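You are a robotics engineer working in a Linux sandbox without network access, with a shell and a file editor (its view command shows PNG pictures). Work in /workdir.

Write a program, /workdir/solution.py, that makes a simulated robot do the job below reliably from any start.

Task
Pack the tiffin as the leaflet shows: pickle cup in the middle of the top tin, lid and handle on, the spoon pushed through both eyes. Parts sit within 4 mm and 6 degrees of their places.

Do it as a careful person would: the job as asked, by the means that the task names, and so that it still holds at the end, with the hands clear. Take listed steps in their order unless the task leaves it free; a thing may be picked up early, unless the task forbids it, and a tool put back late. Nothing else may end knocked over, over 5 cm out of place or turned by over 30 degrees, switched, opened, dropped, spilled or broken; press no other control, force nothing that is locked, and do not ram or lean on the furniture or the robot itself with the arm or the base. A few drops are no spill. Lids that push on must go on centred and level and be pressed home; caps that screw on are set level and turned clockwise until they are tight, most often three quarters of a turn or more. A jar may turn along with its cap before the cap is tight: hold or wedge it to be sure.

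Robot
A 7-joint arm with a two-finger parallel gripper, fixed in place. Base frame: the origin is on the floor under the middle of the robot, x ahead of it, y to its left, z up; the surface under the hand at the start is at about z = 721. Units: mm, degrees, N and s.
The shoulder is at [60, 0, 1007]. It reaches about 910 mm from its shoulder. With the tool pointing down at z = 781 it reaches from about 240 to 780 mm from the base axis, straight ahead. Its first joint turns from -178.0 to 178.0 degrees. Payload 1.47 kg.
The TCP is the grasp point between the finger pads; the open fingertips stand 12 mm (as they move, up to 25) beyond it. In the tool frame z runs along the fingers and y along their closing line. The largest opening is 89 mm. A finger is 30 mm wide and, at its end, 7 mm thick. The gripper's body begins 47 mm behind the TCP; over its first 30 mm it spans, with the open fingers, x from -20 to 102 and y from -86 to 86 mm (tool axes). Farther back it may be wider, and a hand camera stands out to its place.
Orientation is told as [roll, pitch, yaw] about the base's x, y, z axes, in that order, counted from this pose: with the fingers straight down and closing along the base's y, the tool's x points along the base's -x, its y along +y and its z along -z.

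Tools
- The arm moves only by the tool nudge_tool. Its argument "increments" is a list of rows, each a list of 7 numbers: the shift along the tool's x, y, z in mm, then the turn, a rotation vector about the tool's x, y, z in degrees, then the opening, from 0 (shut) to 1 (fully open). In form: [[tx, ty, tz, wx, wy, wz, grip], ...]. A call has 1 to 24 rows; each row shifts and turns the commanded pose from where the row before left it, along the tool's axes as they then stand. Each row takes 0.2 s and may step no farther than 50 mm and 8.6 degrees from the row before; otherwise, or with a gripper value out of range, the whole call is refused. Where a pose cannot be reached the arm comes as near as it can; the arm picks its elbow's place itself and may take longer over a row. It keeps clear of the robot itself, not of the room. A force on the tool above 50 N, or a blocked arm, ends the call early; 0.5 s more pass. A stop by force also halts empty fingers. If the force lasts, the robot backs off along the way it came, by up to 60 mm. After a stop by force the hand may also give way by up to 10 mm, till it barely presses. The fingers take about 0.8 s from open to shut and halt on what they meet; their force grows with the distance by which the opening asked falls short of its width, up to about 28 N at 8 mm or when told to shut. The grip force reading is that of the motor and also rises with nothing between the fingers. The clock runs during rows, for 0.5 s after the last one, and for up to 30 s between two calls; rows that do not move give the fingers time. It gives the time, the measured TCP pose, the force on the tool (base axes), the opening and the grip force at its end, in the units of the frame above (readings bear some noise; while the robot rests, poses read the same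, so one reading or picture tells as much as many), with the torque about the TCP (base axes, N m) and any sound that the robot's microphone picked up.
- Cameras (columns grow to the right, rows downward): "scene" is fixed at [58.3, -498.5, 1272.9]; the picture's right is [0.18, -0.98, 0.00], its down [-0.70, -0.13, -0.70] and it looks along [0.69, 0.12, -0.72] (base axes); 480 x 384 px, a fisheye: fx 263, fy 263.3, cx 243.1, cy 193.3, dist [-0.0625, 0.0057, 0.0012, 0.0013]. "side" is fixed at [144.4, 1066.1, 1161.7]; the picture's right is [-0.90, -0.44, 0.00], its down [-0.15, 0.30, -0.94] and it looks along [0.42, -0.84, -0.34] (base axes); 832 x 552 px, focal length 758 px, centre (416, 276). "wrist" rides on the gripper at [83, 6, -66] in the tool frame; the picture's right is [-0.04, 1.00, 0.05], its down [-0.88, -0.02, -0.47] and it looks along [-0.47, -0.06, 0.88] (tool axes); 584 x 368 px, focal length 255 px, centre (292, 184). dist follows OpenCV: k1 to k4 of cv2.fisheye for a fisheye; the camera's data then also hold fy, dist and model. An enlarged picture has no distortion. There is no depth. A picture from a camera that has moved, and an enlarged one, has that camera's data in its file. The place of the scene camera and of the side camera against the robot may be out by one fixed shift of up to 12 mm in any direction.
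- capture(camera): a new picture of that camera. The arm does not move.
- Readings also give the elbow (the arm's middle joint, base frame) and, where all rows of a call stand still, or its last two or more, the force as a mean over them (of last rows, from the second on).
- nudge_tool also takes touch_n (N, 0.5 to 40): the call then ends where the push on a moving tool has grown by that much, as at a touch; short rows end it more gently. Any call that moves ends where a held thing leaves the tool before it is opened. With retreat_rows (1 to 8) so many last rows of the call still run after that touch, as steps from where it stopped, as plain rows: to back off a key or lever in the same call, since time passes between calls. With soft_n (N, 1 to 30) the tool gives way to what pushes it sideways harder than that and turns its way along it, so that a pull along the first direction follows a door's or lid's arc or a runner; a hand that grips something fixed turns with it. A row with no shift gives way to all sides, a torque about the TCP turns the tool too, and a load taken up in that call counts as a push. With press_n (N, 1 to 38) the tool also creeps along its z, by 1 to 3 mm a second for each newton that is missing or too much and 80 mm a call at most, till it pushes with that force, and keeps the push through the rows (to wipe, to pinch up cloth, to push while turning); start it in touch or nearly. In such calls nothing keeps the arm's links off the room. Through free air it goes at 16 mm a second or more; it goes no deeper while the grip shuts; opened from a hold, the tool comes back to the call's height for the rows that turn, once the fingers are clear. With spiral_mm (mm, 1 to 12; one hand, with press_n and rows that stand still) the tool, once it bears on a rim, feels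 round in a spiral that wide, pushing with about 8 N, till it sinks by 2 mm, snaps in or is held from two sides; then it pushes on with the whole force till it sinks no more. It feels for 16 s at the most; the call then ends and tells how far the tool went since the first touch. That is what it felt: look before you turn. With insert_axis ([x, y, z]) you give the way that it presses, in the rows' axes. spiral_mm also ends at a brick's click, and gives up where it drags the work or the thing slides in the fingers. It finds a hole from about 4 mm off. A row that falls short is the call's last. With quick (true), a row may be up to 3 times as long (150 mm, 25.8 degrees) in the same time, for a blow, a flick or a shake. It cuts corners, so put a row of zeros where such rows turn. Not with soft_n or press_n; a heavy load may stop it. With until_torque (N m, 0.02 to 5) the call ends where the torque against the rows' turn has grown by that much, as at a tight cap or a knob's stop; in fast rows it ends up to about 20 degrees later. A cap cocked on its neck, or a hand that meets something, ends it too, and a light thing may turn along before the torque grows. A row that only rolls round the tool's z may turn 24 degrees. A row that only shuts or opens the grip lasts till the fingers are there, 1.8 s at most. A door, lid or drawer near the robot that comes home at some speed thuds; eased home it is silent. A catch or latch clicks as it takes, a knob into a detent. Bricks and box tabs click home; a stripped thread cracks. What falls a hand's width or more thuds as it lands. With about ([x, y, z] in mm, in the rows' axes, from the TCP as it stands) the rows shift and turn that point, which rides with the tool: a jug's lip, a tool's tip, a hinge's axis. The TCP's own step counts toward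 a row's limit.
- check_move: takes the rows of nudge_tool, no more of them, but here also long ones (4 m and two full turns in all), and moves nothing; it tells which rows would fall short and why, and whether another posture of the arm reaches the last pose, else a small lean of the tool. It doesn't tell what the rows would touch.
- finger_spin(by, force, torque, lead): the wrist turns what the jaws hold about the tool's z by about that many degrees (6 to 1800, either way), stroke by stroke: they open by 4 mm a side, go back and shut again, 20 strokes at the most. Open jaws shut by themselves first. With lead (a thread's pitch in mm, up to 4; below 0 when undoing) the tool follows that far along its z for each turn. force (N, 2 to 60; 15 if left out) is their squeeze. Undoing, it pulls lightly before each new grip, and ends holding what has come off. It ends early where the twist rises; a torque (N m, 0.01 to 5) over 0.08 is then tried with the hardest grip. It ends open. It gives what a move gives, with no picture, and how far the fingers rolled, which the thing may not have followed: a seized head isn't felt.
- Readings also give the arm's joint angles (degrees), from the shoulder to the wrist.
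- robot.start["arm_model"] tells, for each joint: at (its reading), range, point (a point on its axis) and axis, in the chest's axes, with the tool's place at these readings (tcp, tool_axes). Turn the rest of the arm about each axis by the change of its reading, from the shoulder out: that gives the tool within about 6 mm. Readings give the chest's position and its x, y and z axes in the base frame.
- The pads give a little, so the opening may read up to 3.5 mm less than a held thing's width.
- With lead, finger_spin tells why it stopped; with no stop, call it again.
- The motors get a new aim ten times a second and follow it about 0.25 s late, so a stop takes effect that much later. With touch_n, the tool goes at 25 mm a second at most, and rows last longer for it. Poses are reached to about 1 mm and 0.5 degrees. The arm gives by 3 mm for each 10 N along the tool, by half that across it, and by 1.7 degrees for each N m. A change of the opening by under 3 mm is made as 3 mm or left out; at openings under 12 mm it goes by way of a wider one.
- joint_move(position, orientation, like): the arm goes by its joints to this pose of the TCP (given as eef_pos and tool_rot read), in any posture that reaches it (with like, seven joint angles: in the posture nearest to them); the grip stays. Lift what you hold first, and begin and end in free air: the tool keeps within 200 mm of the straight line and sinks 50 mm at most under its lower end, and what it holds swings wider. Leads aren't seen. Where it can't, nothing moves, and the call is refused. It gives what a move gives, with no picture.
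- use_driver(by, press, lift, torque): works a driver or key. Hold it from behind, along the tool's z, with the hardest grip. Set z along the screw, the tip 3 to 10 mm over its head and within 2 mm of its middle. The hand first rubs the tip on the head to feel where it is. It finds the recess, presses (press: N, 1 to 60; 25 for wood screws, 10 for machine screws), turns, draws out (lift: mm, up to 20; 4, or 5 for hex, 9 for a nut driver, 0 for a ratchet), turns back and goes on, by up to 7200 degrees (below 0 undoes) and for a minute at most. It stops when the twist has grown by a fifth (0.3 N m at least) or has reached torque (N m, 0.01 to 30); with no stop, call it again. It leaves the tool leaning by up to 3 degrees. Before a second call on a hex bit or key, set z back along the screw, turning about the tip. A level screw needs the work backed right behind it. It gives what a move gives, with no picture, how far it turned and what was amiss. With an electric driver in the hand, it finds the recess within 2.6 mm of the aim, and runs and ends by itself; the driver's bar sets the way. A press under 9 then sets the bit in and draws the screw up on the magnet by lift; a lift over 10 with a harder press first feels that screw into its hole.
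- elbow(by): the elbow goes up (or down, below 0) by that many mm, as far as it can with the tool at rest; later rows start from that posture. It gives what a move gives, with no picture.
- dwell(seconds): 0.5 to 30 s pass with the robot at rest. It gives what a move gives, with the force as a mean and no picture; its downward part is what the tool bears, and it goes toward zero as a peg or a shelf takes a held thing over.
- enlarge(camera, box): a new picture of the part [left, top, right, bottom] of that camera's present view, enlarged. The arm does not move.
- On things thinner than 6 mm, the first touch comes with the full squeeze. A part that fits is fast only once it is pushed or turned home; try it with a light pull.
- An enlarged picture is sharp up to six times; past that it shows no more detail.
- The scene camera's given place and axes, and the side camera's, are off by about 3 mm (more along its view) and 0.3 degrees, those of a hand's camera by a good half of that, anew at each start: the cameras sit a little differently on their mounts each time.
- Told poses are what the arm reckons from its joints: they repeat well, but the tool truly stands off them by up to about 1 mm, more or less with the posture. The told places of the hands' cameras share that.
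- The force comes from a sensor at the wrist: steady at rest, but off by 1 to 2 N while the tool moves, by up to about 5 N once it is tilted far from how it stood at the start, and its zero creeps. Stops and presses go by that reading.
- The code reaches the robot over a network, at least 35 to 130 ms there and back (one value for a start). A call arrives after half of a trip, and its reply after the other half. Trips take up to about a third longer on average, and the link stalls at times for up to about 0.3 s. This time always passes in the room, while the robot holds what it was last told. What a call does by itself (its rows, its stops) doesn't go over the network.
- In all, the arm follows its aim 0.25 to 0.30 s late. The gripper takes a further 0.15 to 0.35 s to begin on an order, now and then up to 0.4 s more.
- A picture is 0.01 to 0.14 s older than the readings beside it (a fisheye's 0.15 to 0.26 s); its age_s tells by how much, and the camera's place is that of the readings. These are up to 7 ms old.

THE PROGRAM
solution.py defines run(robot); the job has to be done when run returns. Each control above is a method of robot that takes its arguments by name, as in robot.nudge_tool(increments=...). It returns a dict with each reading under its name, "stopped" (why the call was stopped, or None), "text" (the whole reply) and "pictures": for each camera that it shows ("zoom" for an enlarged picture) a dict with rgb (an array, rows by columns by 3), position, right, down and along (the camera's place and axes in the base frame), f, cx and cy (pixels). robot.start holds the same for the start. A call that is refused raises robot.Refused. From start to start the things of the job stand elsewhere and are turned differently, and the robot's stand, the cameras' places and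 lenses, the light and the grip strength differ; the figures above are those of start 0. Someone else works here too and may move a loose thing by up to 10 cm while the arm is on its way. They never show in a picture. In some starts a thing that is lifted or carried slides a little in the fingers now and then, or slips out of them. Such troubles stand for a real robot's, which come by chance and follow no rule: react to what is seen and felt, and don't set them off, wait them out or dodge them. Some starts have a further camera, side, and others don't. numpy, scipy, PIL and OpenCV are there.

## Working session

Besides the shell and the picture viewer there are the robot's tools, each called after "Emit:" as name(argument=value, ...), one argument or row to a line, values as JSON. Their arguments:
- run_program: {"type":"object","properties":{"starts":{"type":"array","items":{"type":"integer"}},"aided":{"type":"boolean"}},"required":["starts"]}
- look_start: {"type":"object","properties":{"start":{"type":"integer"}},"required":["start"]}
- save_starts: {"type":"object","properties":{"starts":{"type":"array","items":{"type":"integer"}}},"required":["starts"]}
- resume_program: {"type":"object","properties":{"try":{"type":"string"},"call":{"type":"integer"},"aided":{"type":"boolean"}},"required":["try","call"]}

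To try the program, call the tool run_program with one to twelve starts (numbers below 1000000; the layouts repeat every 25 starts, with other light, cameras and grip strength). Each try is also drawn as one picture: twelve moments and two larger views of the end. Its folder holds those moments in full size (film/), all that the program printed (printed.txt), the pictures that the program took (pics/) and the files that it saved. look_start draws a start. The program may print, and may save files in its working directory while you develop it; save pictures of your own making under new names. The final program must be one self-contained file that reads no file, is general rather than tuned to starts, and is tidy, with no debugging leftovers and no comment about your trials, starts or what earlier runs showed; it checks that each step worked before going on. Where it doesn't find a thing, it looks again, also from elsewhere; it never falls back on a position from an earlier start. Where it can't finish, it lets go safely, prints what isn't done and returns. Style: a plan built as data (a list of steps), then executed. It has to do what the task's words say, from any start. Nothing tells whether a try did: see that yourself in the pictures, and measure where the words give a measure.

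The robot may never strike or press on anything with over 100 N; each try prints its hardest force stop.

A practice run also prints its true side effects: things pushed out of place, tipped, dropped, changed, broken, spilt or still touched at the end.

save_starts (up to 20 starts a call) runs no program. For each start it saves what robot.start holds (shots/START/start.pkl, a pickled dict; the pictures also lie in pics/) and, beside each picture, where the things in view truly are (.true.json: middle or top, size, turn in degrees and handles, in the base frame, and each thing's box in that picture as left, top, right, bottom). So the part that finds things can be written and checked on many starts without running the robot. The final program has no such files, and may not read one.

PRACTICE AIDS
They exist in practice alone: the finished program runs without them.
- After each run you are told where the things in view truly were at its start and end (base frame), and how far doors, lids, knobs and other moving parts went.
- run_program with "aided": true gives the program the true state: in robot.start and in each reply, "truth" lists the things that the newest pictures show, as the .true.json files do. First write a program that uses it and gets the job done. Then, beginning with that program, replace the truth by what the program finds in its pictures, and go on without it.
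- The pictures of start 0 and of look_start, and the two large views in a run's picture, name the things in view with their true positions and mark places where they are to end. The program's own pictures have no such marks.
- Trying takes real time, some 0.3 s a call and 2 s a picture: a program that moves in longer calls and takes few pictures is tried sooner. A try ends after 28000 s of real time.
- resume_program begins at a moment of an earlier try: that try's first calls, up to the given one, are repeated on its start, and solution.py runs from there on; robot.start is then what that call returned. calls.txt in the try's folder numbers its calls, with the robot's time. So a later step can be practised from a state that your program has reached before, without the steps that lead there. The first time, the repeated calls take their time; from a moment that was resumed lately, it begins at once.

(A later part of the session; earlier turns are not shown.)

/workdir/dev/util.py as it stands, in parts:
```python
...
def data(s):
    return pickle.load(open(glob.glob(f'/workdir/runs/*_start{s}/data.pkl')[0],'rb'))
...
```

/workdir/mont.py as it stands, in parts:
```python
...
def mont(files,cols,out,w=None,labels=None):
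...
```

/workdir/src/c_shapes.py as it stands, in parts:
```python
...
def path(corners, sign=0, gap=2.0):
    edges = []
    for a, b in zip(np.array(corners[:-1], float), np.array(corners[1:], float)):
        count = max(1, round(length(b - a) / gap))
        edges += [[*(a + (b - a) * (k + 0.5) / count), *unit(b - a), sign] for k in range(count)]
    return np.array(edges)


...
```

```bash
cd /workdir && ls && wc -l src/* dev/* && cat src/a_geo.py src/b_arm.py
```

```text
dev
ls_shots.py
mont.py
pics
runs
shots
solution.py
src
start0
v
   83 src/a_geo.py
  109 src/b_arm.py
  164 src/c_shapes.py
  173 src/d_vision.py
   36 dev/base.py
   16 dev/dbg.py
   26 dev/e1.py
   18 dev/lib.py
   11 dev/t1.py
   38 dev/util.py
  674 total
"""Pack the tiffin: three tins, pickle cup, lid, handle and locking spoon.

Lengths are mm, angles degrees, forces N. Poses are 4 x 4 matrices in the base frame.
"""
from dataclasses import dataclass, field
from itertools import product

import cv2
import numpy as np
from scipy import ndimage
from scipy.spatial.transform import Rotation

# ---------------------------------------------------------------- geometry

UP = np.array([0.0, 0.0, 1.0])


def shift(x=0.0, y=0.0, z=0.0):
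    pose = np.eye(4)
    pose[:3, 3] = x, y, z
    return pose


def turn(x=0.0, y=0.0, z=0.0):
    """The pose that turns by a rotation vector."""
    pose = np.eye(4)
    pose[:3, :3] = cv2.Rodrigues(np.radians([x, y, z]))[0]
    return pose


def inverse(pose):
    return np.linalg.inv(pose)


def carry(pose, points):
    """Points given in a pose's own axes, in the axes of its parent."""
    return np.asarray(points, float) @ pose[:3, :3].T + pose[:3, 3]


def nudged(pose, delta):
    """A pose shifted and turned along its own axes by six numbers."""
    return pose @ shift(*delta[:3]) @ turn(*delta[3:])


def difference(a, b):
    """The six numbers that nudge pose a to pose b."""
    step = inverse(a) @ b
    return np.r_[step[:3, 3], Rotation.from_matrix(step[:3, :3]).as_rotvec(degrees=True)]


def length(vector):
    return float(np.linalg.norm(vector))


def unit(vectors):
    return vectors / (np.linalg.norm(vectors, axis=-1, keepdims=True) + 1e-9)


def heading(vector):
    return float(np.degrees(np.arctan2(vector[1], vector[0])))


def toward(angle):
    return np.array([np.cos(np.radians(angle)), np.sin(np.radians(angle)), 0.0])


def wrap(angle, period=360.0):
    return (angle + period / 2) % period - period / 2


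def tilt_of(pose):
    return float(np.degrees(np.arccos(min(1.0, abs(pose[2, 2])))))


def upright(pose):
    """The level pose with the same place and heading."""
    return shift(*pose[:3, 3]) @ turn(z=heading(pose[:3, 0]))


class Trouble(Exception):
    """A step did not work as it should."""


# ---------------------------------------------------------------- arm

SHOULDER = np.array([60.0, 0.0, 1007.0])
UPPER_ARM, FOREARM = 297.7, 351.2
WRIST_BACK, WRIST_ASIDE = 247.0, 76.0   # the wrist joint, behind the TCP and off the tool's axis
FULL_OPENING = 88.8
DOWN = turn(y=180)                      # the tool's axes with the fingers straight down


def wrist_of(pose):
    """The wrist joint, and the direction from it to the tool's axis, with the elbow up."""
    axis = pose[:3, 2]
    behind = pose[:3, 3] - WRIST_BACK * axis
    away = behind - SHOULDER
    outward = unit(away - (away @ axis) * axis)
    return behind - WRIST_ASIDE * outward, outward


def spin_of(pose):
    """The last joint's angle: 0 with the camera on the side away from the robot."""
    outward = wrist_of(pose)[1]
    return -heading(outward @ pose[:3, :3])


def reachable(pose):
    return 230 < length(wrist_of(pose)[0] - SHOULDER) < 644 and abs(spin_of(pose)) < 165


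def to_polar(pose):
    """Bearing, radius, height, spin and lean: moves that are straight in these suit the joints."""
    offset = pose[:3, 3] - SHOULDER
    bearing = heading(offset)
    local = turn(z=-bearing) @ pose
    axis = np.cross(-UP, local[:3, 2])
    lean = unit(axis) * np.degrees(np.arcsin(min(1.0, length(axis))))
    spin = -heading((turn(*-lean) @ local)[:3, 0])
    return np.array([bearing, length(offset[:2]), pose[2, 3], spin, lean[0], lean[1]])


def from_polar(polar):
    bearing, radius, height, spin, lean_x, lean_y = polar
    return (shift(*SHOULDER[:2]) @ turn(z=bearing) @ shift(radius, 0, height)
            @ turn(lean_x, lean_y) @ turn(z=180 - spin) @ DOWN)


class Arm:
    """Moves to absolute poses, on top of the robot's relative rows."""

    def __init__(self, robot):
        self.robot = robot
        self.note(robot.start)
        self.aim = self.pose
        self.grip = min(1.0, self.opening / FULL_OPENING)

    def note(self, reply):
        self.reply = reply
        self.pose = shift(*reply["eef_pos"])
        self.pose[:3, :3] = Rotation.from_euler("xyz", reply["tool_rot"], degrees=True).as_matrix() @ DOWN[:3, :3]
        self.opening = reply["opening"]

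    def follow(self, poses, **options):
        """Go through poses, a row each. False if the arm was stopped or fell short."""
        for first in range(0, len(poses), 24):
            chain = [self.aim] + poses[first:first + 24]
            rows = [[*map(float, difference(a, b)), self.grip] for a, b in zip(chain, chain[1:])]
            self.note(self.robot.nudge_tool(increments=rows, **options))
            self.aim = chain[-1]
            if self.reply["stopped"] or "out of reach" in self.reply["text"]:
                self.aim = self.pose
                return False
        return True

    def line(self, goal, step=20.0, **options):
        """Move straight, by step mm a row."""
        delta = difference(self.aim, goal)
        rows = int(max(length(delta[:3]) / step, length(delta[3:]) / 6)) + 1
        return self.follow([nudged(self.aim, delta * (k + 1) / rows) for k in range(rows)], **options)

    def swing(self, goal, step=35.0):
        """Move round the robot, easing in and out, without passing the last joint's end."""
        start, end = to_polar(self.aim), to_polar(goal)
        joint = self.reply["joint angles"][6]
        start[3] = joint + wrap(start[3] - joint)
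        for rows in range(2, 200):
            shares = np.interp(np.arange(rows + 1) / rows, [0, 0.15, 0.85, 1], [0, 0.09, 0.91, 1])
            poses = [from_polar(start + (end - start) * share) for share in shares]
            steps = [difference(a, b) for a, b in zip(poses, poses[1:])]
            if all(length(s[:3]) < step and length(s[3:]) < 8 for s in steps):
                break
        return self.follow(poses[1:])

    def rest(self, rows=3):
        """Stand still; gives the mean force on the tool."""
        self.follow([self.aim] * rows)
        return np.array(self.reply["contact_force"])

    def jaws(self, opening):
        self.grip = float(np.clip(opening / FULL_OPENING, 0, 1))
        self.rest()

    def unwind(self, goal):
        """Go by the joints into the plain elbow-up posture."""
        angles = Rotation.from_matrix((goal @ DOWN)[:3, :3]).as_euler("xyz", degrees=True)
        like = [to_polar(goal)[0], 0, 0, 90, 0, 90, spin_of(goal)]
        self.note(self.robot.joint_move(position=goal[:3, 3].tolist(), orientation=angles.tolist(),
                                        like=[float(a) for a in like]))
        self.aim = goal if length(difference(self.pose, goal)) < 3 else self.pose
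```

```bash
cd /workdir && cat src/c_shapes.py src/d_vision.py
```

```text
# ---------------------------------------------------------------- shapes
# A solid is a convex body, as rows of planes (normal, offset). Edges are rows of (point, tangent,
# sign); with sign 1 the side to the tangent's left, seen from above, is bright steel, and with
# sign 0 either side may be the brighter one.


def box(xs, ys, zs):
    low, high = np.array([sorted(xs), sorted(ys), sorted(zs)]).T
    return np.c_[np.vstack([np.eye(3), -np.eye(3)]), np.r_[high, -low]]


def drum(radius, bottom, top):
    sides = [[*toward(angle), radius] for angle in range(0, 360, 20)]
    return np.array(sides + [[0, 0, 1, top], [0, 0, -1, -bottom]])


def path(corners, sign=0, gap=2.0):
    edges = []
    for a, b in zip(np.array(corners[:-1], float), np.array(corners[1:], float)):
        count = max(1, round(length(b - a) / gap))
        edges += [[*(a + (b - a) * (k + 0.5) / count), *unit(b - a), sign] for k in range(count)]
    return np.array(edges)


def outline(corners, z, sign=0, gap=2.0):
    return path([(x, y, z) for x, y in corners + corners[:1]], sign, gap)


def oblong(xs, ys, z, sign=0, gap=2.0):
    (x0, x1), (y0, y1) = sorted(xs), sorted(ys)
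    return outline([(x0, y0), (x1, y0), (x1, y1), (x0, y1)], z, sign, gap)


def oval(x, along, across, z, sign, angles):
    c, s = np.cos(np.radians(angles)), np.sin(np.radians(angles))
    tangents = unit(np.c_[-along * s, across * c, 0 * c])
    return np.c_[x + along * c, across * s, z + 0 * c, tangents, sign + 0 * c]


def ring(radius, z, sign):
    return oval(0, radius, radius, z, sign, np.arange(0, 360, 4 if radius > 30 else 8))


@dataclass(eq=False)
class Shape:
    edges: np.ndarray
    solids: list
    levels: tuple           # heights over the table at which its flat outline is looked for
    flat: np.ndarray        # the edges of that outline
    period: float = 0.0     # the turn after which it looks the same; 0 if it is round


TIN_RADIUS, TIN_WALL, TIN_HEIGHT = 50.0, 3.0, 48.0
POST_X, POST_TOP, EYE_Z = 53.5, 176.0, 164.5     # the frame's two posts stand on its x axis
BAR_Z, BLADE = 50.0, 126.5


def tin_shape():
    rim = np.vstack([ring(TIN_RADIUS, 47, 1), ring(TIN_RADIUS - TIN_WALL, 47, -1)])
    return Shape(rim, [drum(TIN_RADIUS - 0.8, 0, 46.5)], (47,), rim)


def cup_shape():
    rim = np.vstack([ring(20, 25.3, 1), ring(17.7, 25.3, -1)])
    return Shape(rim, [drum(19.7, 0, 25)], (25.3,), rim)


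def lid_shape():
    edge = ring(50, 6.5, 1)
    return Shape(np.vstack([edge, ring(14, 25, -1)]), [drum(49, 0, 6), drum(13.5, 6, 24.5)], (6.5,), edge)


def frame_shape():
    foot = ring(51, 8, 1)
    edges, solids = [foot], [drum(50, 0, 7.5)]
    for side in (-1, 1):
        faces = side * (POST_X - 1.5), side * (POST_X + 1.5)
        for x in faces:
            edges += [path([(x, y, 10), (x, y, 150)], gap=5) for y in (-9, 9)]
            edges.append(path([(x, -9, 150), (x, -9, 170), (x, -4, POST_TOP), (x, 4, POST_TOP),
                               (x, 9, 170), (x, 9, 150)], gap=1.2))
            edges.append(path([(x, -5.3, 161), (x, -5.3, 168), (x, 5.3, 168), (x, 5.3, 161),
                               (x, -5.3, 161)], gap=1.5))
        edges += [path([(x, y, POST_TOP) for x in faces], gap=1) for y in (-4, 4)]
        taper = [[0, y * 0.768, 0.64, 115.7] for y in (-1, 1)]
        solids += [box(faces, (-9, 9), (0, 161)), np.vstack([box(faces, (-9, 9), (168, POST_TOP)), taper]),
                   box(faces, (-9, -5.3), (160, 169)), box(faces, (5.3, 9), (160, 169))]
    return Shape(np.vstack(edges), solids, (8,), foot, 180)


def handle_shape():
    slots = [oblong((side * 50.5, side * 56.5), (-10.3, 10.3), 4, -1, 1.3) for side in (-1, 1)]
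    plate = np.vstack([oblong((-62.5, 62.5), (-15, 15), 4, 1)] + slots)
    bar = drum(8, -45, 45)[:, [2, 1, 0, 3]]
    bar[:, 3] += BAR_Z * bar[:, 2]
    return Shape(plate, [box((-62.5, 62.5), (-15, 15), (0, 3.9)), bar], (4,), plate, 180)


def spoon_shape():
    """Origin: on the top face, where the blade leaves the shoulder; x runs to the tip."""
    half = [(-22, 7.2), (0, 7.2), (0, 3.4), (BLADE - 7, 3.4), (BLADE, 1.4)]
    stem = path([(x, -y, 0) for x, y in half] + [(x, y, 0) for x, y in half[::-1]], 1)
    edges = np.vstack([stem, oval(-39.5, 18, 12.5, 0, 1, np.arange(30, 331, 6))])
    solids = [box((0, BLADE), (-3.4, 3.4), (-2.4, -0.1)), box((-57.5, 0), (-12.5, 12.5), (-5, -0.1))]
    return Shape(edges, solids, (7, 20), edges, 360)


def rest_shape(flipped=False):
    slabs = [((-50, 50), (0, 5)), ((-49, -39), (5, 18)), ((39, 49), (5, 18))]
    if flipped:
        slabs = [((-50, 50), (13, 18))]
    edges = np.vstack([oblong(xs, (-16, 16), zs[1]) for xs, zs in slabs])
    solids = [box(xs, (-16, 16), zs) for xs, zs in slabs]
    return Shape(edges, solids, (5, 18), oblong((-50, 50), (-16, 16), 0), 180)


TINS = ("green tin", "red tin", "blue tin")
SHAPES = {**dict.fromkeys(TINS, tin_shape()), "lid": lid_shape(), "frame": frame_shape(), "cup": cup_shape(),
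          "handle": handle_shape(), "spoon": spoon_shape(), "rest": rest_shape()}


def fingertip(opening):
    """How far the fingertips stand beyond the TCP: the fingers swing on links as they open."""
    return float(np.interp(opening, [0, 15, 30, 45, 60, 75, 89], [23.6, 24.8, 24.8, 23.6, 21.2, 17.2, 12]))


def finger_solids(opening):
    tip, pad, solids = fingertip(opening), opening / 2, []
    for side in (-1, 1):
        solids += [box((-15, 15), (side * pad, side * (pad + 7)), (tip - 45, tip)),
                   box((-11, 11), (side * pad, side * (pad + 14)), (tip - 45, tip - 6)),
                   box((-16, 16), (side * pad / 2, side * (pad + 24)), (-47, tip - 42)),
                   box((-8, 8), (side * pad, side * (pad * 0.7 + 56)), (-75, tip - 56))]
    return solids


BODY_SOLIDS = [box((-30, 34), (-62, 62), (-90, -46)), box((-38, 38), (-60, 60), (-250, -90)),
               box((-56, -30), (-20, 20), (-128, -86)),     # the box on the back
               box((30, 90), (-16, 16), (-138, -88)),       # the camera's bracket
               box((68, 120), (-26, 26), (-112, -66))]      # the camera


def placed(solids, pose):
    normals = [solid[:, :3] @ pose[:3, :3].T for solid in solids]
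    return [np.c_[n, solid[:, 3] + n @ pose[:3, 3]] for n, solid in zip(normals, solids)]


def gaps(points, solids):
    """For each point, a lower bound of its distance from the solids; below 0 inside."""
    return np.min([(solid[:, :3] @ points.T - solid[:, 3:]).max(0) for solid in solids], 0)


def hidden(points, eye, solids):
    """Which points have a solid between them and the eye."""
    covered = np.zeros(len(points), bool)
    for solid in solids:
        room = solid[:, 3] - 0.05 - points @ solid[:, :3].T
        rate = (eye - points) @ solid[:, :3].T + 1e-9
        enter = np.where(rate < 0, room / rate, 0).max(1)
        leave = np.where(rate > 0, room / rate, 1).min(1)
        covered |= enter < leave
    return covered


# ---------------------------------------------------------------- vision


class View:
    """One picture of the wrist camera, with the hand as it stood."""

    def __init__(self, picture, hand, opening, correction):
        self.rgb = picture["rgb"]
        self.told = shift(*picture["position"])
        self.told[:3, :3] = np.c_[picture["right"], picture["down"], picture["along"]]
        self.pose = self.told @ correction
        self.focal = picture["f"]
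        self.centre = np.array([picture["cx"], picture["cy"]]) - 0.5
        self.size = np.array(self.rgb.shape[1::-1])
        self.hand = hand
        self.fingers = placed([solid + [0, 0, 0, 2.5] for solid in finger_solids(opening)] + BODY_SOLIDS[:1], hand)
        self.tones = np.log(cv2.GaussianBlur(self.rgb.astype(np.float32), (0, 0), 0.9) + 40)

    def pixels(self, local):
        return local[..., :2] / np.maximum(local[..., 2:], 1.0) * self.focal + self.centre

    def project(self, points):
        return self.pixels(carry(inverse(self.pose), points))

    def shows(self, points, solids=()):
        pixels = self.project(points)
        seen = ((pixels > 3) & (pixels < self.size - 4)).all(1)
        seen[seen] = ~hidden(points[seen], self.pose[:3, 3], self.fingers + list(solids))
        return seen


def sample(image, pixels):
    return cv2.remap(image, pixels.astype(np.float32), None, cv2.INTER_LINEAR, borderMode=cv2.BORDER_REPLICATE)


class Probe:
    """The steps in colour that one view shows across a shape's edges, up to reach mm from them."""

    def __init__(self, shape, local, view, reach, solids):
        pose = view.pose @ local
        edges = shape.edges[view.shows(carry(pose, shape.edges[:, :3]), placed(shape.solids, pose) + solids)]
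        self.view, self.points = view, edges[:, :3]
        if not len(edges):
            return
        self.pixels = view.pixels(carry(local, self.points))
        along = unit(view.pixels(carry(local, self.points + 0.1 * edges[:, 3:6])) - self.pixels)
        self.normals = np.c_[along[:, 1], -along[:, 0]]
        self.scale = view.focal / np.median(carry(local, self.points)[:, 2])
        half = int(reach * self.scale) + 4
        offsets = np.arange(-half, half + 1.0)
        grid = self.pixels[:, None] + offsets[:, None] * self.normals[:, None]

        def slope(direction):
            return sum(sample(view.tones, grid + (k * along + direction)[:, None])
                       - sample(view.tones, grid + (k * along - direction)[:, None]) for k in (-1.5, 0, 1.5)) / 3

        across = slope(self.normals)
        strength = np.linalg.norm(across, axis=2)
        darkest = sample(view.tones, grid).argmin(2)[..., None]
        fitting = np.take_along_axis(across, darkest, 2)[..., 0] * edges[:, 6:] >= 0
        fitting &= strength > 2 * np.linalg.norm(slope(along), axis=2)
        before, here, after = strength[:, :-2], strength[:, 1:-1], strength[:, 2:]
        peak = (here > before) & (here >= after) & fitting[:, 1:-1] & (here > 0.025)
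        self.offsets = offsets[1:-1] + peak * 0.5 * (before - after) / np.minimum(before + after - 2 * here, -1e-6)
        self.weights = peak * here ** 2 / (here ** 2 + 0.12 ** 2)

    def moved(self, local):
        """How far each edge point moves across its edge, in pixels, if the shape is at local."""
        return ((self.view.pixels(carry(local, self.points)) - self.pixels) * self.normals).sum(1)

    def hits(self):
        near = np.abs(self.offsets) < max(1.0, 0.4 * self.scale)
        return np.minimum(1.0, 4 * (self.weights * near).max(1))


def align(pairs, place, spread, reach, solids=()):
    """Fit edge models to pictures.

    pairs holds (shape, view); place(x, k) is pair k's shape in its camera's axes for the unknowns
    x, which are expected within spread of zero. Gives x and, for each pair, how well each edge
    point that should be seen is matched (0 to 1).
    """
    spread = np.array(spread, float)
    free = np.flatnonzero(spread)
    x = np.zeros(len(spread))

    def probes(within):
        found = {k: Probe(shape, place(x, k), view, within, list(solids)) for k, (shape, view) in enumerate(pairs)}
        return {k: probe for k, probe in found.items() if len(probe.points)}

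    for within in (reach, max(reach / 3, 1.0), 0.8):
        found = probes(within)
        slopes = {k: np.stack([probe.moved(place(x + 0.01 * np.eye(len(x))[i], k)) / 0.01 for i in free], 1)
                  for k, probe in found.items()}
        step = np.zeros(len(free))
        for width in np.geomspace(within / 1.5, within / 5, 8):
            normal, right = np.diag(spread[free] ** -2.0), -x[free] / spread[free] ** 2
            for k, probe in found.items():
                blur = max(width * probe.scale, 0.7)
                pull = probe.weights * np.exp(-0.5 * ((probe.offsets - (slopes[k] @ step)[:, None]) / blur) ** 2)
                total = pull.sum(1) + 1e-9
                weighted = slopes[k].T * (total / (total + 0.2) / (0.7 + 0.15 * probe.scale) ** 2)
                normal += weighted @ slopes[k]
                right += weighted @ ((pull * probe.offsets).sum(1) / total)
            step = np.linalg.solve(normal, right)
        x[free] += step
    found = probes(0.8)
    return x, [found[k].hits() if k in found else np.zeros(0) for k in range(len(pairs))]


def fit(shape, pose, views, spread, reach, solids=()):
    """The pose near the given one that suits the views best, and the share of its edges that are seen."""
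    eyes = [inverse(view.pose) for view in views]
    x, hits = align([(shape, view) for view in views], lambda x, k: eyes[k] @ nudged(pose, x), spread, reach, solids)
    hits = np.concatenate([np.zeros(0)] + hits)
    return nudged(pose, x), float(hits.sum() / max(len(hits), 40))


def edge_field(views, xs, ys, z, signed):
    """Directions of the edges that the views show on a level grid, as a mean of vectors up to 1 long."""
    grid = np.dstack([*np.meshgrid(xs, ys), np.full((len(ys), len(xs)), z)])
    total, count = np.zeros((2, len(ys), len(xs)), np.float32), np.full(grid.shape[:2], 0.2, np.float32)
    for view in views:
        coarse = grid[2::4, 2::4]
        seen = view.shows(coarse.reshape(-1, 3)).reshape(coarse.shape[:2]).astype(np.uint8)
        if not seen.any():
            continue
        seen = cv2.resize(cv2.erode(seen, None), (len(xs), len(ys)))
        coarseness = (xs[1] - xs[0]) * view.focal / (view.pose[2, 3] - z)
        tones = sample(cv2.GaussianBlur(view.tones, (0, 0), 0.5 * coarseness), view.project(grid))
        tones = tones.min(2) if signed else tones
        dx, dy = (cv2.Sobel(tones, cv2.CV_32F, *order, scale=0.25) for order in ((1, 0), (0, 1)))
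        if signed:
            total += seen * np.array([dx, dy]) / np.sqrt(dx ** 2 + dy ** 2 + 0.2 ** 2)
        else:
            doubled = np.array([dx ** 2 - dy ** 2, 2 * dx * dy]).sum(3)
            total += seen * doubled / ((dx ** 2 + dy ** 2).sum(2) + 0.12 ** 2)
        count += seen
    return total / count


def candidates(shape, views, table, middle, span, count):
    """The level poses within span of middle at which a shape's flat outline matches best."""
    cell = 1.5
    xs, ys = (np.arange(m - span, m + span, cell) for m in middle[:2])
    signed = shape.flat[:, 6].any()
    centre = shape.flat[:, :3].mean(0)
    half = int(np.linalg.norm(shape.flat[:, :3] - centre, axis=1).max() / cell) + 4
    is_round = np.ptp(np.linalg.norm(shape.flat[:, :2], axis=1)) < 5
    found = []
    for level in shape.levels:
        directions = edge_field(views, xs, ys, table + level, signed)
        for angle in [0] if is_round else np.arange(0, shape.period, 3):
            cells = np.rint(carry(turn(z=angle), shape.flat[:, :3] - centre) / cell).astype(int) + half
            tx, ty, _ = carry(turn(z=angle), shape.flat[:, 3:6]).T
            score = 0
            for layer, values in zip(directions, np.array([-ty, tx]) * shape.flat[:, 6] if signed
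                                     else (ty ** 2 - tx ** 2, -2 * tx * ty)):
                kernel = np.zeros((2 * half + 1,) * 2, np.float32)
                np.add.at(kernel, (cells[:, 1], cells[:, 0]), values / len(values))
                score = score + cv2.filter2D(layer, -1, cv2.GaussianBlur(kernel, (0, 0), 0.6),
                                             borderType=cv2.BORDER_CONSTANT)
            for _ in range(count if is_round else 2):
                _, best, _, (i, j) = cv2.minMaxLoc(score)
                found.append((best, shift(xs[i], ys[j], table + level) @ turn(z=angle) @ shift(*-centre)))
                cv2.circle(score, (i, j), 8, -1, -1)
    kept = []
    for score, pose in sorted(found, key=lambda item: -item[0]):
        if len(kept) < count and all(length(difference(other, pose)[[0, 1, 5]]) > 12 for _, other in kept):
            kept.append((score, pose))
    return kept
```

```bash
cd /workdir && cat dev/dbg.py dev/e1.py dev/util.py dev/lib.py dev/t1.py mont.py; ls runs
```

```text
import pickle, time
np.set_printoptions(precision=2,suppress=True,linewidth=200)
def show(a,tag=''):
    r=a.reply; print(tag,r['time'],r['eef_pos'],r['tool_rot'],'F',r['contact_force'],'M',r['moment'],'o',r['opening'],r['grasp_force'],r['joint angles'],r['stopped'],[ (k,r[k]) for k in r if k not in('stopped','text','time','eef_pos','tool_rot','contact_force','moment','opening','grasp_force','joint angles','elbow','chest position','chest axes','truth','pictures','arm_model') and not k.startswith('joints allow')])
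def campose(c):
    T=shift(*c['position']); T[:3,:3]=np.c_[c['right'],c['down'],c['along']]; return T
def proj(c,P):
    q=carry(inverse(campose(c)),np.atleast_2d(P)); return q[:,:2]/q[:,2:]*c['f']+[c['cx'],c['cy']]
TR={}
def cap(robot,cam='wrist'):
    r=robot.capture(camera=cam); TR.update({t['name']:t for t in r.get('truth',[])}); return r['pictures'][cam]
def zoom(robot,c,P,rad,cam='wrist'):
    u,v=proj(c,P)[0]; h=rad*c['f']/((np.array(P)-c['position'])@c['along']); H,W=c['rgb'].shape[:2]; w=h*W/H
    try: r=robot.enlarge(camera=cam,box=[int(max(0,u-w)),int(max(0,v-h)),int(min(W,u+w)),int(min(H,v+h))])
    except robot.Refused as e: print('refused',e); return
    TR.update({t['name']:t for t in r.get('truth',[])}); return r['pictures']['zoom']
def run(robot):
    a=Arm(robot); TR.update({t['name']:t for t in robot.start['truth']})
    D=[]
    def tiles():
        c=cap(robot); out=[c]
        for u,v in product((0,274),(0,172)):
            out.append(robot.enlarge(camera='wrist',box=[u,v,u+310,v+196])['pictures']['zoom'])
        return out
    a.line(shift(z=1130-a.aim[2,3])@a.aim,step=40)
    a.unwind(from_polar([35,480,1130,0,0,-30])); a.rest(2)
    D.append(dict(pose=a.pose,opening=a.opening,tiles=tiles(),zooms={}))
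    c=np.mean([TR[n]['centre'] for n in ('green tiffin tin','red tiffin tin','blue tiffin tin','tiffin lid','tiffin frame')],0)
    for k,spin in enumerate((-135,-45,45,135)):
        pol=to_polar(shift(c[0],c[1],1080)@DOWN); pol[3]=spin; pol[1]=min(pol[1],560)
        a.swing(from_polar(pol)@shift(x=70)); a.rest(2)
        D.append(dict(pose=a.pose,opening=a.opening,tiles=tiles(),zooms={}))
        if k in(0,2):
            for n,r in (('tiffin frame',110),('pickle cup',35),('tiffin handle',75),('locking spoon',95),('green tiffin tin',65),('red tiffin tin',65),('blue tiffin tin',65),('tiffin lid',65)):
                D[-1]['zooms'][n]=zoom(robot,D[-1]['tiles'][0],TR[n]['centre'],r)
    s=TR['locking spoon']; S=np.array(s['centre'])
    for dy in (90,-90):
        T=shift(S[0],S[1],S[2]+230)@turn(z=s['yaw']+dy)@DOWN
        pol=to_polar(T); pol[3]=np.clip(pol[3],-160,160)
        a.swing(from_polar(pol)); a.rest(2); cc=cap(robot)
        D.append(dict(pose=a.pose,opening=a.opening,tiles=[cc],zooms={'locking spoon':zoom(robot,cc,S,68)}))
    pickle.dump(dict(D=D,TR=TR),open('data.pkl','wb'))
import json,cv2,numpy as np,glob,sys,pickle,os
sys.path.insert(0,'/workdir'); sys.path.insert(0,'/workdir/dev')
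from mont import mont
def load(f):
    f=f.replace('.png','').replace('.json','')
    c=json.load(open(f+'.json'))
    for k in('position','right','down','along'): c[k]=np.array(c[k])
    c['rgb']=cv2.imread(f+'.png')[...,::-1].copy(); return c
def ray(c,u,v): return c['along']+c['right']*(u-c['cx'])/c['f']+c['down']*(v-c['cy'])/c['f']
def hit(c,u,v,p0,n):
    d=ray(c,u,v); return c['position']+d*((np.array(p0)-c['position'])@n)/(d@n)
def data(s):
    return pickle.load(open(glob.glob(f'/workdir/runs/*_start{s}/data.pkl')[0],'rb'))
STARTS=[s for s in range(100,125) if s!=118]
def prj(c,P):
    d=P-c['position']; z=d@c['along']
    return np.stack([c['cx']+c['f']*(d@c['right'])/z,c['cy']+c['f']*(d@c['down'])/z],-1)
def rect(c,o,ex,ey,xr,yr,s=10,grid=5):
    xs=np.arange(xr[0],xr[1],1/s); ys=np.arange(yr[1],yr[0],-1/s)
    P=np.array(o,float)+xs[None,:,None]*np.array(ex)+ys[:,None,None]*np.array(ey)
    uv=(prj(c,P)-.5).astype(np.float32)
    im=cv2.remap(c['rgb'][...,::-1].copy(),uv[...,0],uv[...,1],cv2.INTER_CUBIC)
    if grid:
        for x in range(int(xr[0]),int(xr[1])):
            u=int(round((x-xr[0])*s)); cv2.line(im,(u,0),(u,4+6*(x%grid==0)),(0,255,255),1)
            if x%(grid*2 if s<12 else grid)==0: cv2.putText(im,str(x),(u-10,24),0,.4,(0,255,255),1)
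        for y in range(int(yr[0]),int(yr[1])):
            v=int(round((yr[1]-y)*s)); cv2.line(im,(0,v),(4+6*(y%grid==0),v),(0,255,255),1)
            if y%grid==0: cv2.putText(im,str(y),(12,v+4),0,.4,(0,255,255),1)
        for x in range(int(xr[0]),int(xr[1])):
            for y in range(int(yr[0]),int(yr[1])):
                if x%grid==0 and y%grid==0: cv2.circle(im,(int(round((x-xr[0])*s)),int(round((yr[1]-y)*s))),1,(255,255,0),-1)
    return im
def tri(obs):
    A=np.zeros((3,3));b=np.zeros(3)
    for c,u,v in obs:
        d=ray(c,u,v);d/=np.linalg.norm(d);M=np.eye(3)-np.outer(d,d);A+=M;b+=M@c['position']
    return np.linalg.solve(A,b)
import glob as _g
for _f in sorted(_g.glob('/workdir/src/*.py')): exec(compile(open(_f).read(),_f,'exec'))
from util import *
import time
np.set_printoptions(precision=2,suppress=True,linewidth=200)
NAME={'green tin':'green tiffin tin','red tin':'red tiffin tin','blue tin':'blue tiffin tin','lid':'tiffin lid','frame':'tiffin frame','cup':'pickle cup','handle':'tiffin handle','spoon':'locking spoon','rest':'spoon rest'}
def true_pose(TR,n):
    t=TR[NAME[n]]
    if n=='spoon': return shift(*t['centre'])@turn(z=t['yaw']+180)@turn(y=-t['tilt'])@shift(-34.5,0,2.6)
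    return shift(*t['centre'][:2],t['foot_top_z'][0])@turn(z=t['yaw'])
def draw(view,items,solids=(),k=1):
    im=cv2.resize(view.rgb[...,::-1].copy(),None,fx=k,fy=k,interpolation=cv2.INTER_CUBIC)
    for shape,pose in items:
        pr=Probe(shape,inverse(view.pose)@pose,view,0.8,list(solids))
        if not len(pr.points): continue
        for p,h in zip(pr.pixels,pr.hits()):
            cv2.circle(im,tuple(int(v) for v in np.rint(((p+.5)*k-.5)*16)),16,(0,255,0) if h>.5 else (255,0,255),-1,cv2.LINE_AA,4)
    return im
from lib import *
for s in STARTS[int(sys.argv[1])::2]:
    d=data(s); TR=d['TR']; table=TR['tiffin lid']['foot_top_z'][0]
    V=[View(p,e['pose'],e['opening'],np.eye(4)) for e in d['D'][:5] for p in e['tiles'][1:]]
    mid=np.mean([true_pose(TR,n)[:3,3] for n in TINS],0); out=[]; t0=time.time()
    for n in ['green tin','lid','frame','cup','handle','spoon']:
        C=candidates(SHAPES[n],V,table,mid,450,6)
        names=TINS if n in TINS else [n]
        ok=[any(length((p-true_pose(TR,m))[:2,3])<7 for m in names) for _,p in C]
        out.append(n[:3]+' '+' '.join(f"{'*' if o else ''}{100*c[0]:.0f}" for o,c in list(zip(ok,C))[:4]))
    print(s,' | '.join(out),round(time.time()-t0),flush=True)
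import cv2,numpy as np,sys
def mont(files,cols,out,w=None,labels=None):
    ims=[cv2.imread(f) if isinstance(f,str) else f for f in files]
    if w: ims=[cv2.resize(i,(w,int(i.shape[0]*w/i.shape[1])),interpolation=cv2.INTER_AREA if w<i.shape[1] else cv2.INTER_CUBIC) for i in ims]
    H=max(i.shape[0] for i in ims);W=max(i.shape[1] for i in ims)
    rows=(len(ims)+cols-1)//cols
    M=np.zeros((rows*H,cols*W,3),np.uint8)
    for k,i in enumerate(ims):
        i=i.copy()
        if labels: cv2.putText(i,str(labels[k]),(5,20),0,0.7,(0,255,255),2)
        M[k//cols*H:k//cols*H+i.shape[0],k%cols*W:k%cols*W+i.shape[1]]=i
    cv2.imwrite(out,M)
if __name__=='__main__':
    mont(sys.argv[4:],int(sys.argv[2]),sys.argv[1],int(sys.argv[3]) or None,[f.split('/')[-1][:-4] for f in sys.argv[4:]])
003_start0
004_start0
006_start0
007_start0
008_start100
008_start101
008_start102
008_start103
008_start104
008_start105
008_start106
008_start107
008_start108
008_start109
008_start110
008_start111
009_start112
009_start113
009_start114
009_start115
009_start116
009_start117
009_start119
009_start120
009_start121
009_start122
009_start123
009_start124
```

View /workdir/start0/pics/000_side.png

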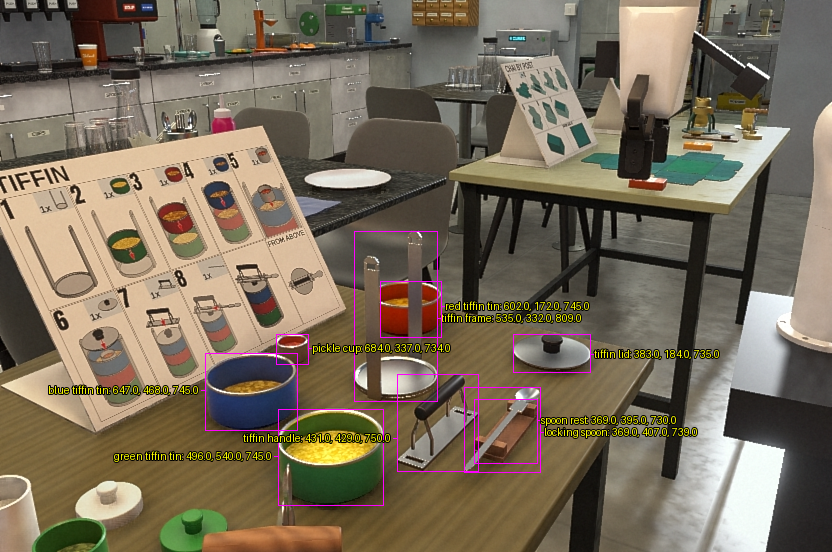

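```bash
cd /workdir && cat > dev/t2.py <<'E'
from lib import *
ims=[]
for s in (100,115,116,117,119,122):
    d=data(s)
    for k in (0,1,3): ims.append(d['D'][k]['tiles'][0]['rgb'][...,::-1].copy())
mont(ims,3,'v/a.png',584)
print(d['TR'].keys())
print(d['TR']['tiffin frame'])
E
cd dev && python3 t2.py 2>&1 | tail -5; cd .. ; python3 -c "
import sys; sys.path.insert(0,'dev'); exec(open('dev/t2.py').read())"
```

```text
dict_keys(['tiffin frame', 'green tiffin tin', 'red tiffin tin', 'blue tiffin tin', 'pickle cup', 'tiffin lid', 'tiffin handle', 'locking spoon', 'spoon rest', 'leaflet', 'stirring spoon', 'green pot lid', 'spoon block', 'carrier handle', 'white pot lid'])
{'name': 'tiffin frame', 'centre': [514.0, 450.0, 814.0], 'size': [110.0, 102.0, 176.0], 'yaw': -90.0, 'tilt': 0, 'foot_top_z': [726.0, 902.0]}
dict_keys(['tiffin frame', 'green tiffin tin', 'red tiffin tin', 'blue tiffin tin', 'pickle cup', 'tiffin lid', 'tiffin handle', 'locking spoon', 'spoon rest', 'leaflet', 'stirring spoon', 'green pot lid', 'spoon block', 'carrier handle', 'white pot lid'])
{'name': 'tiffin frame', 'centre': [514.0, 450.0, 814.0], 'size': [110.0, 102.0, 176.0], 'yaw': -90.0, 'tilt': 0, 'foot_top_z': [726.0, 902.0]}
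```

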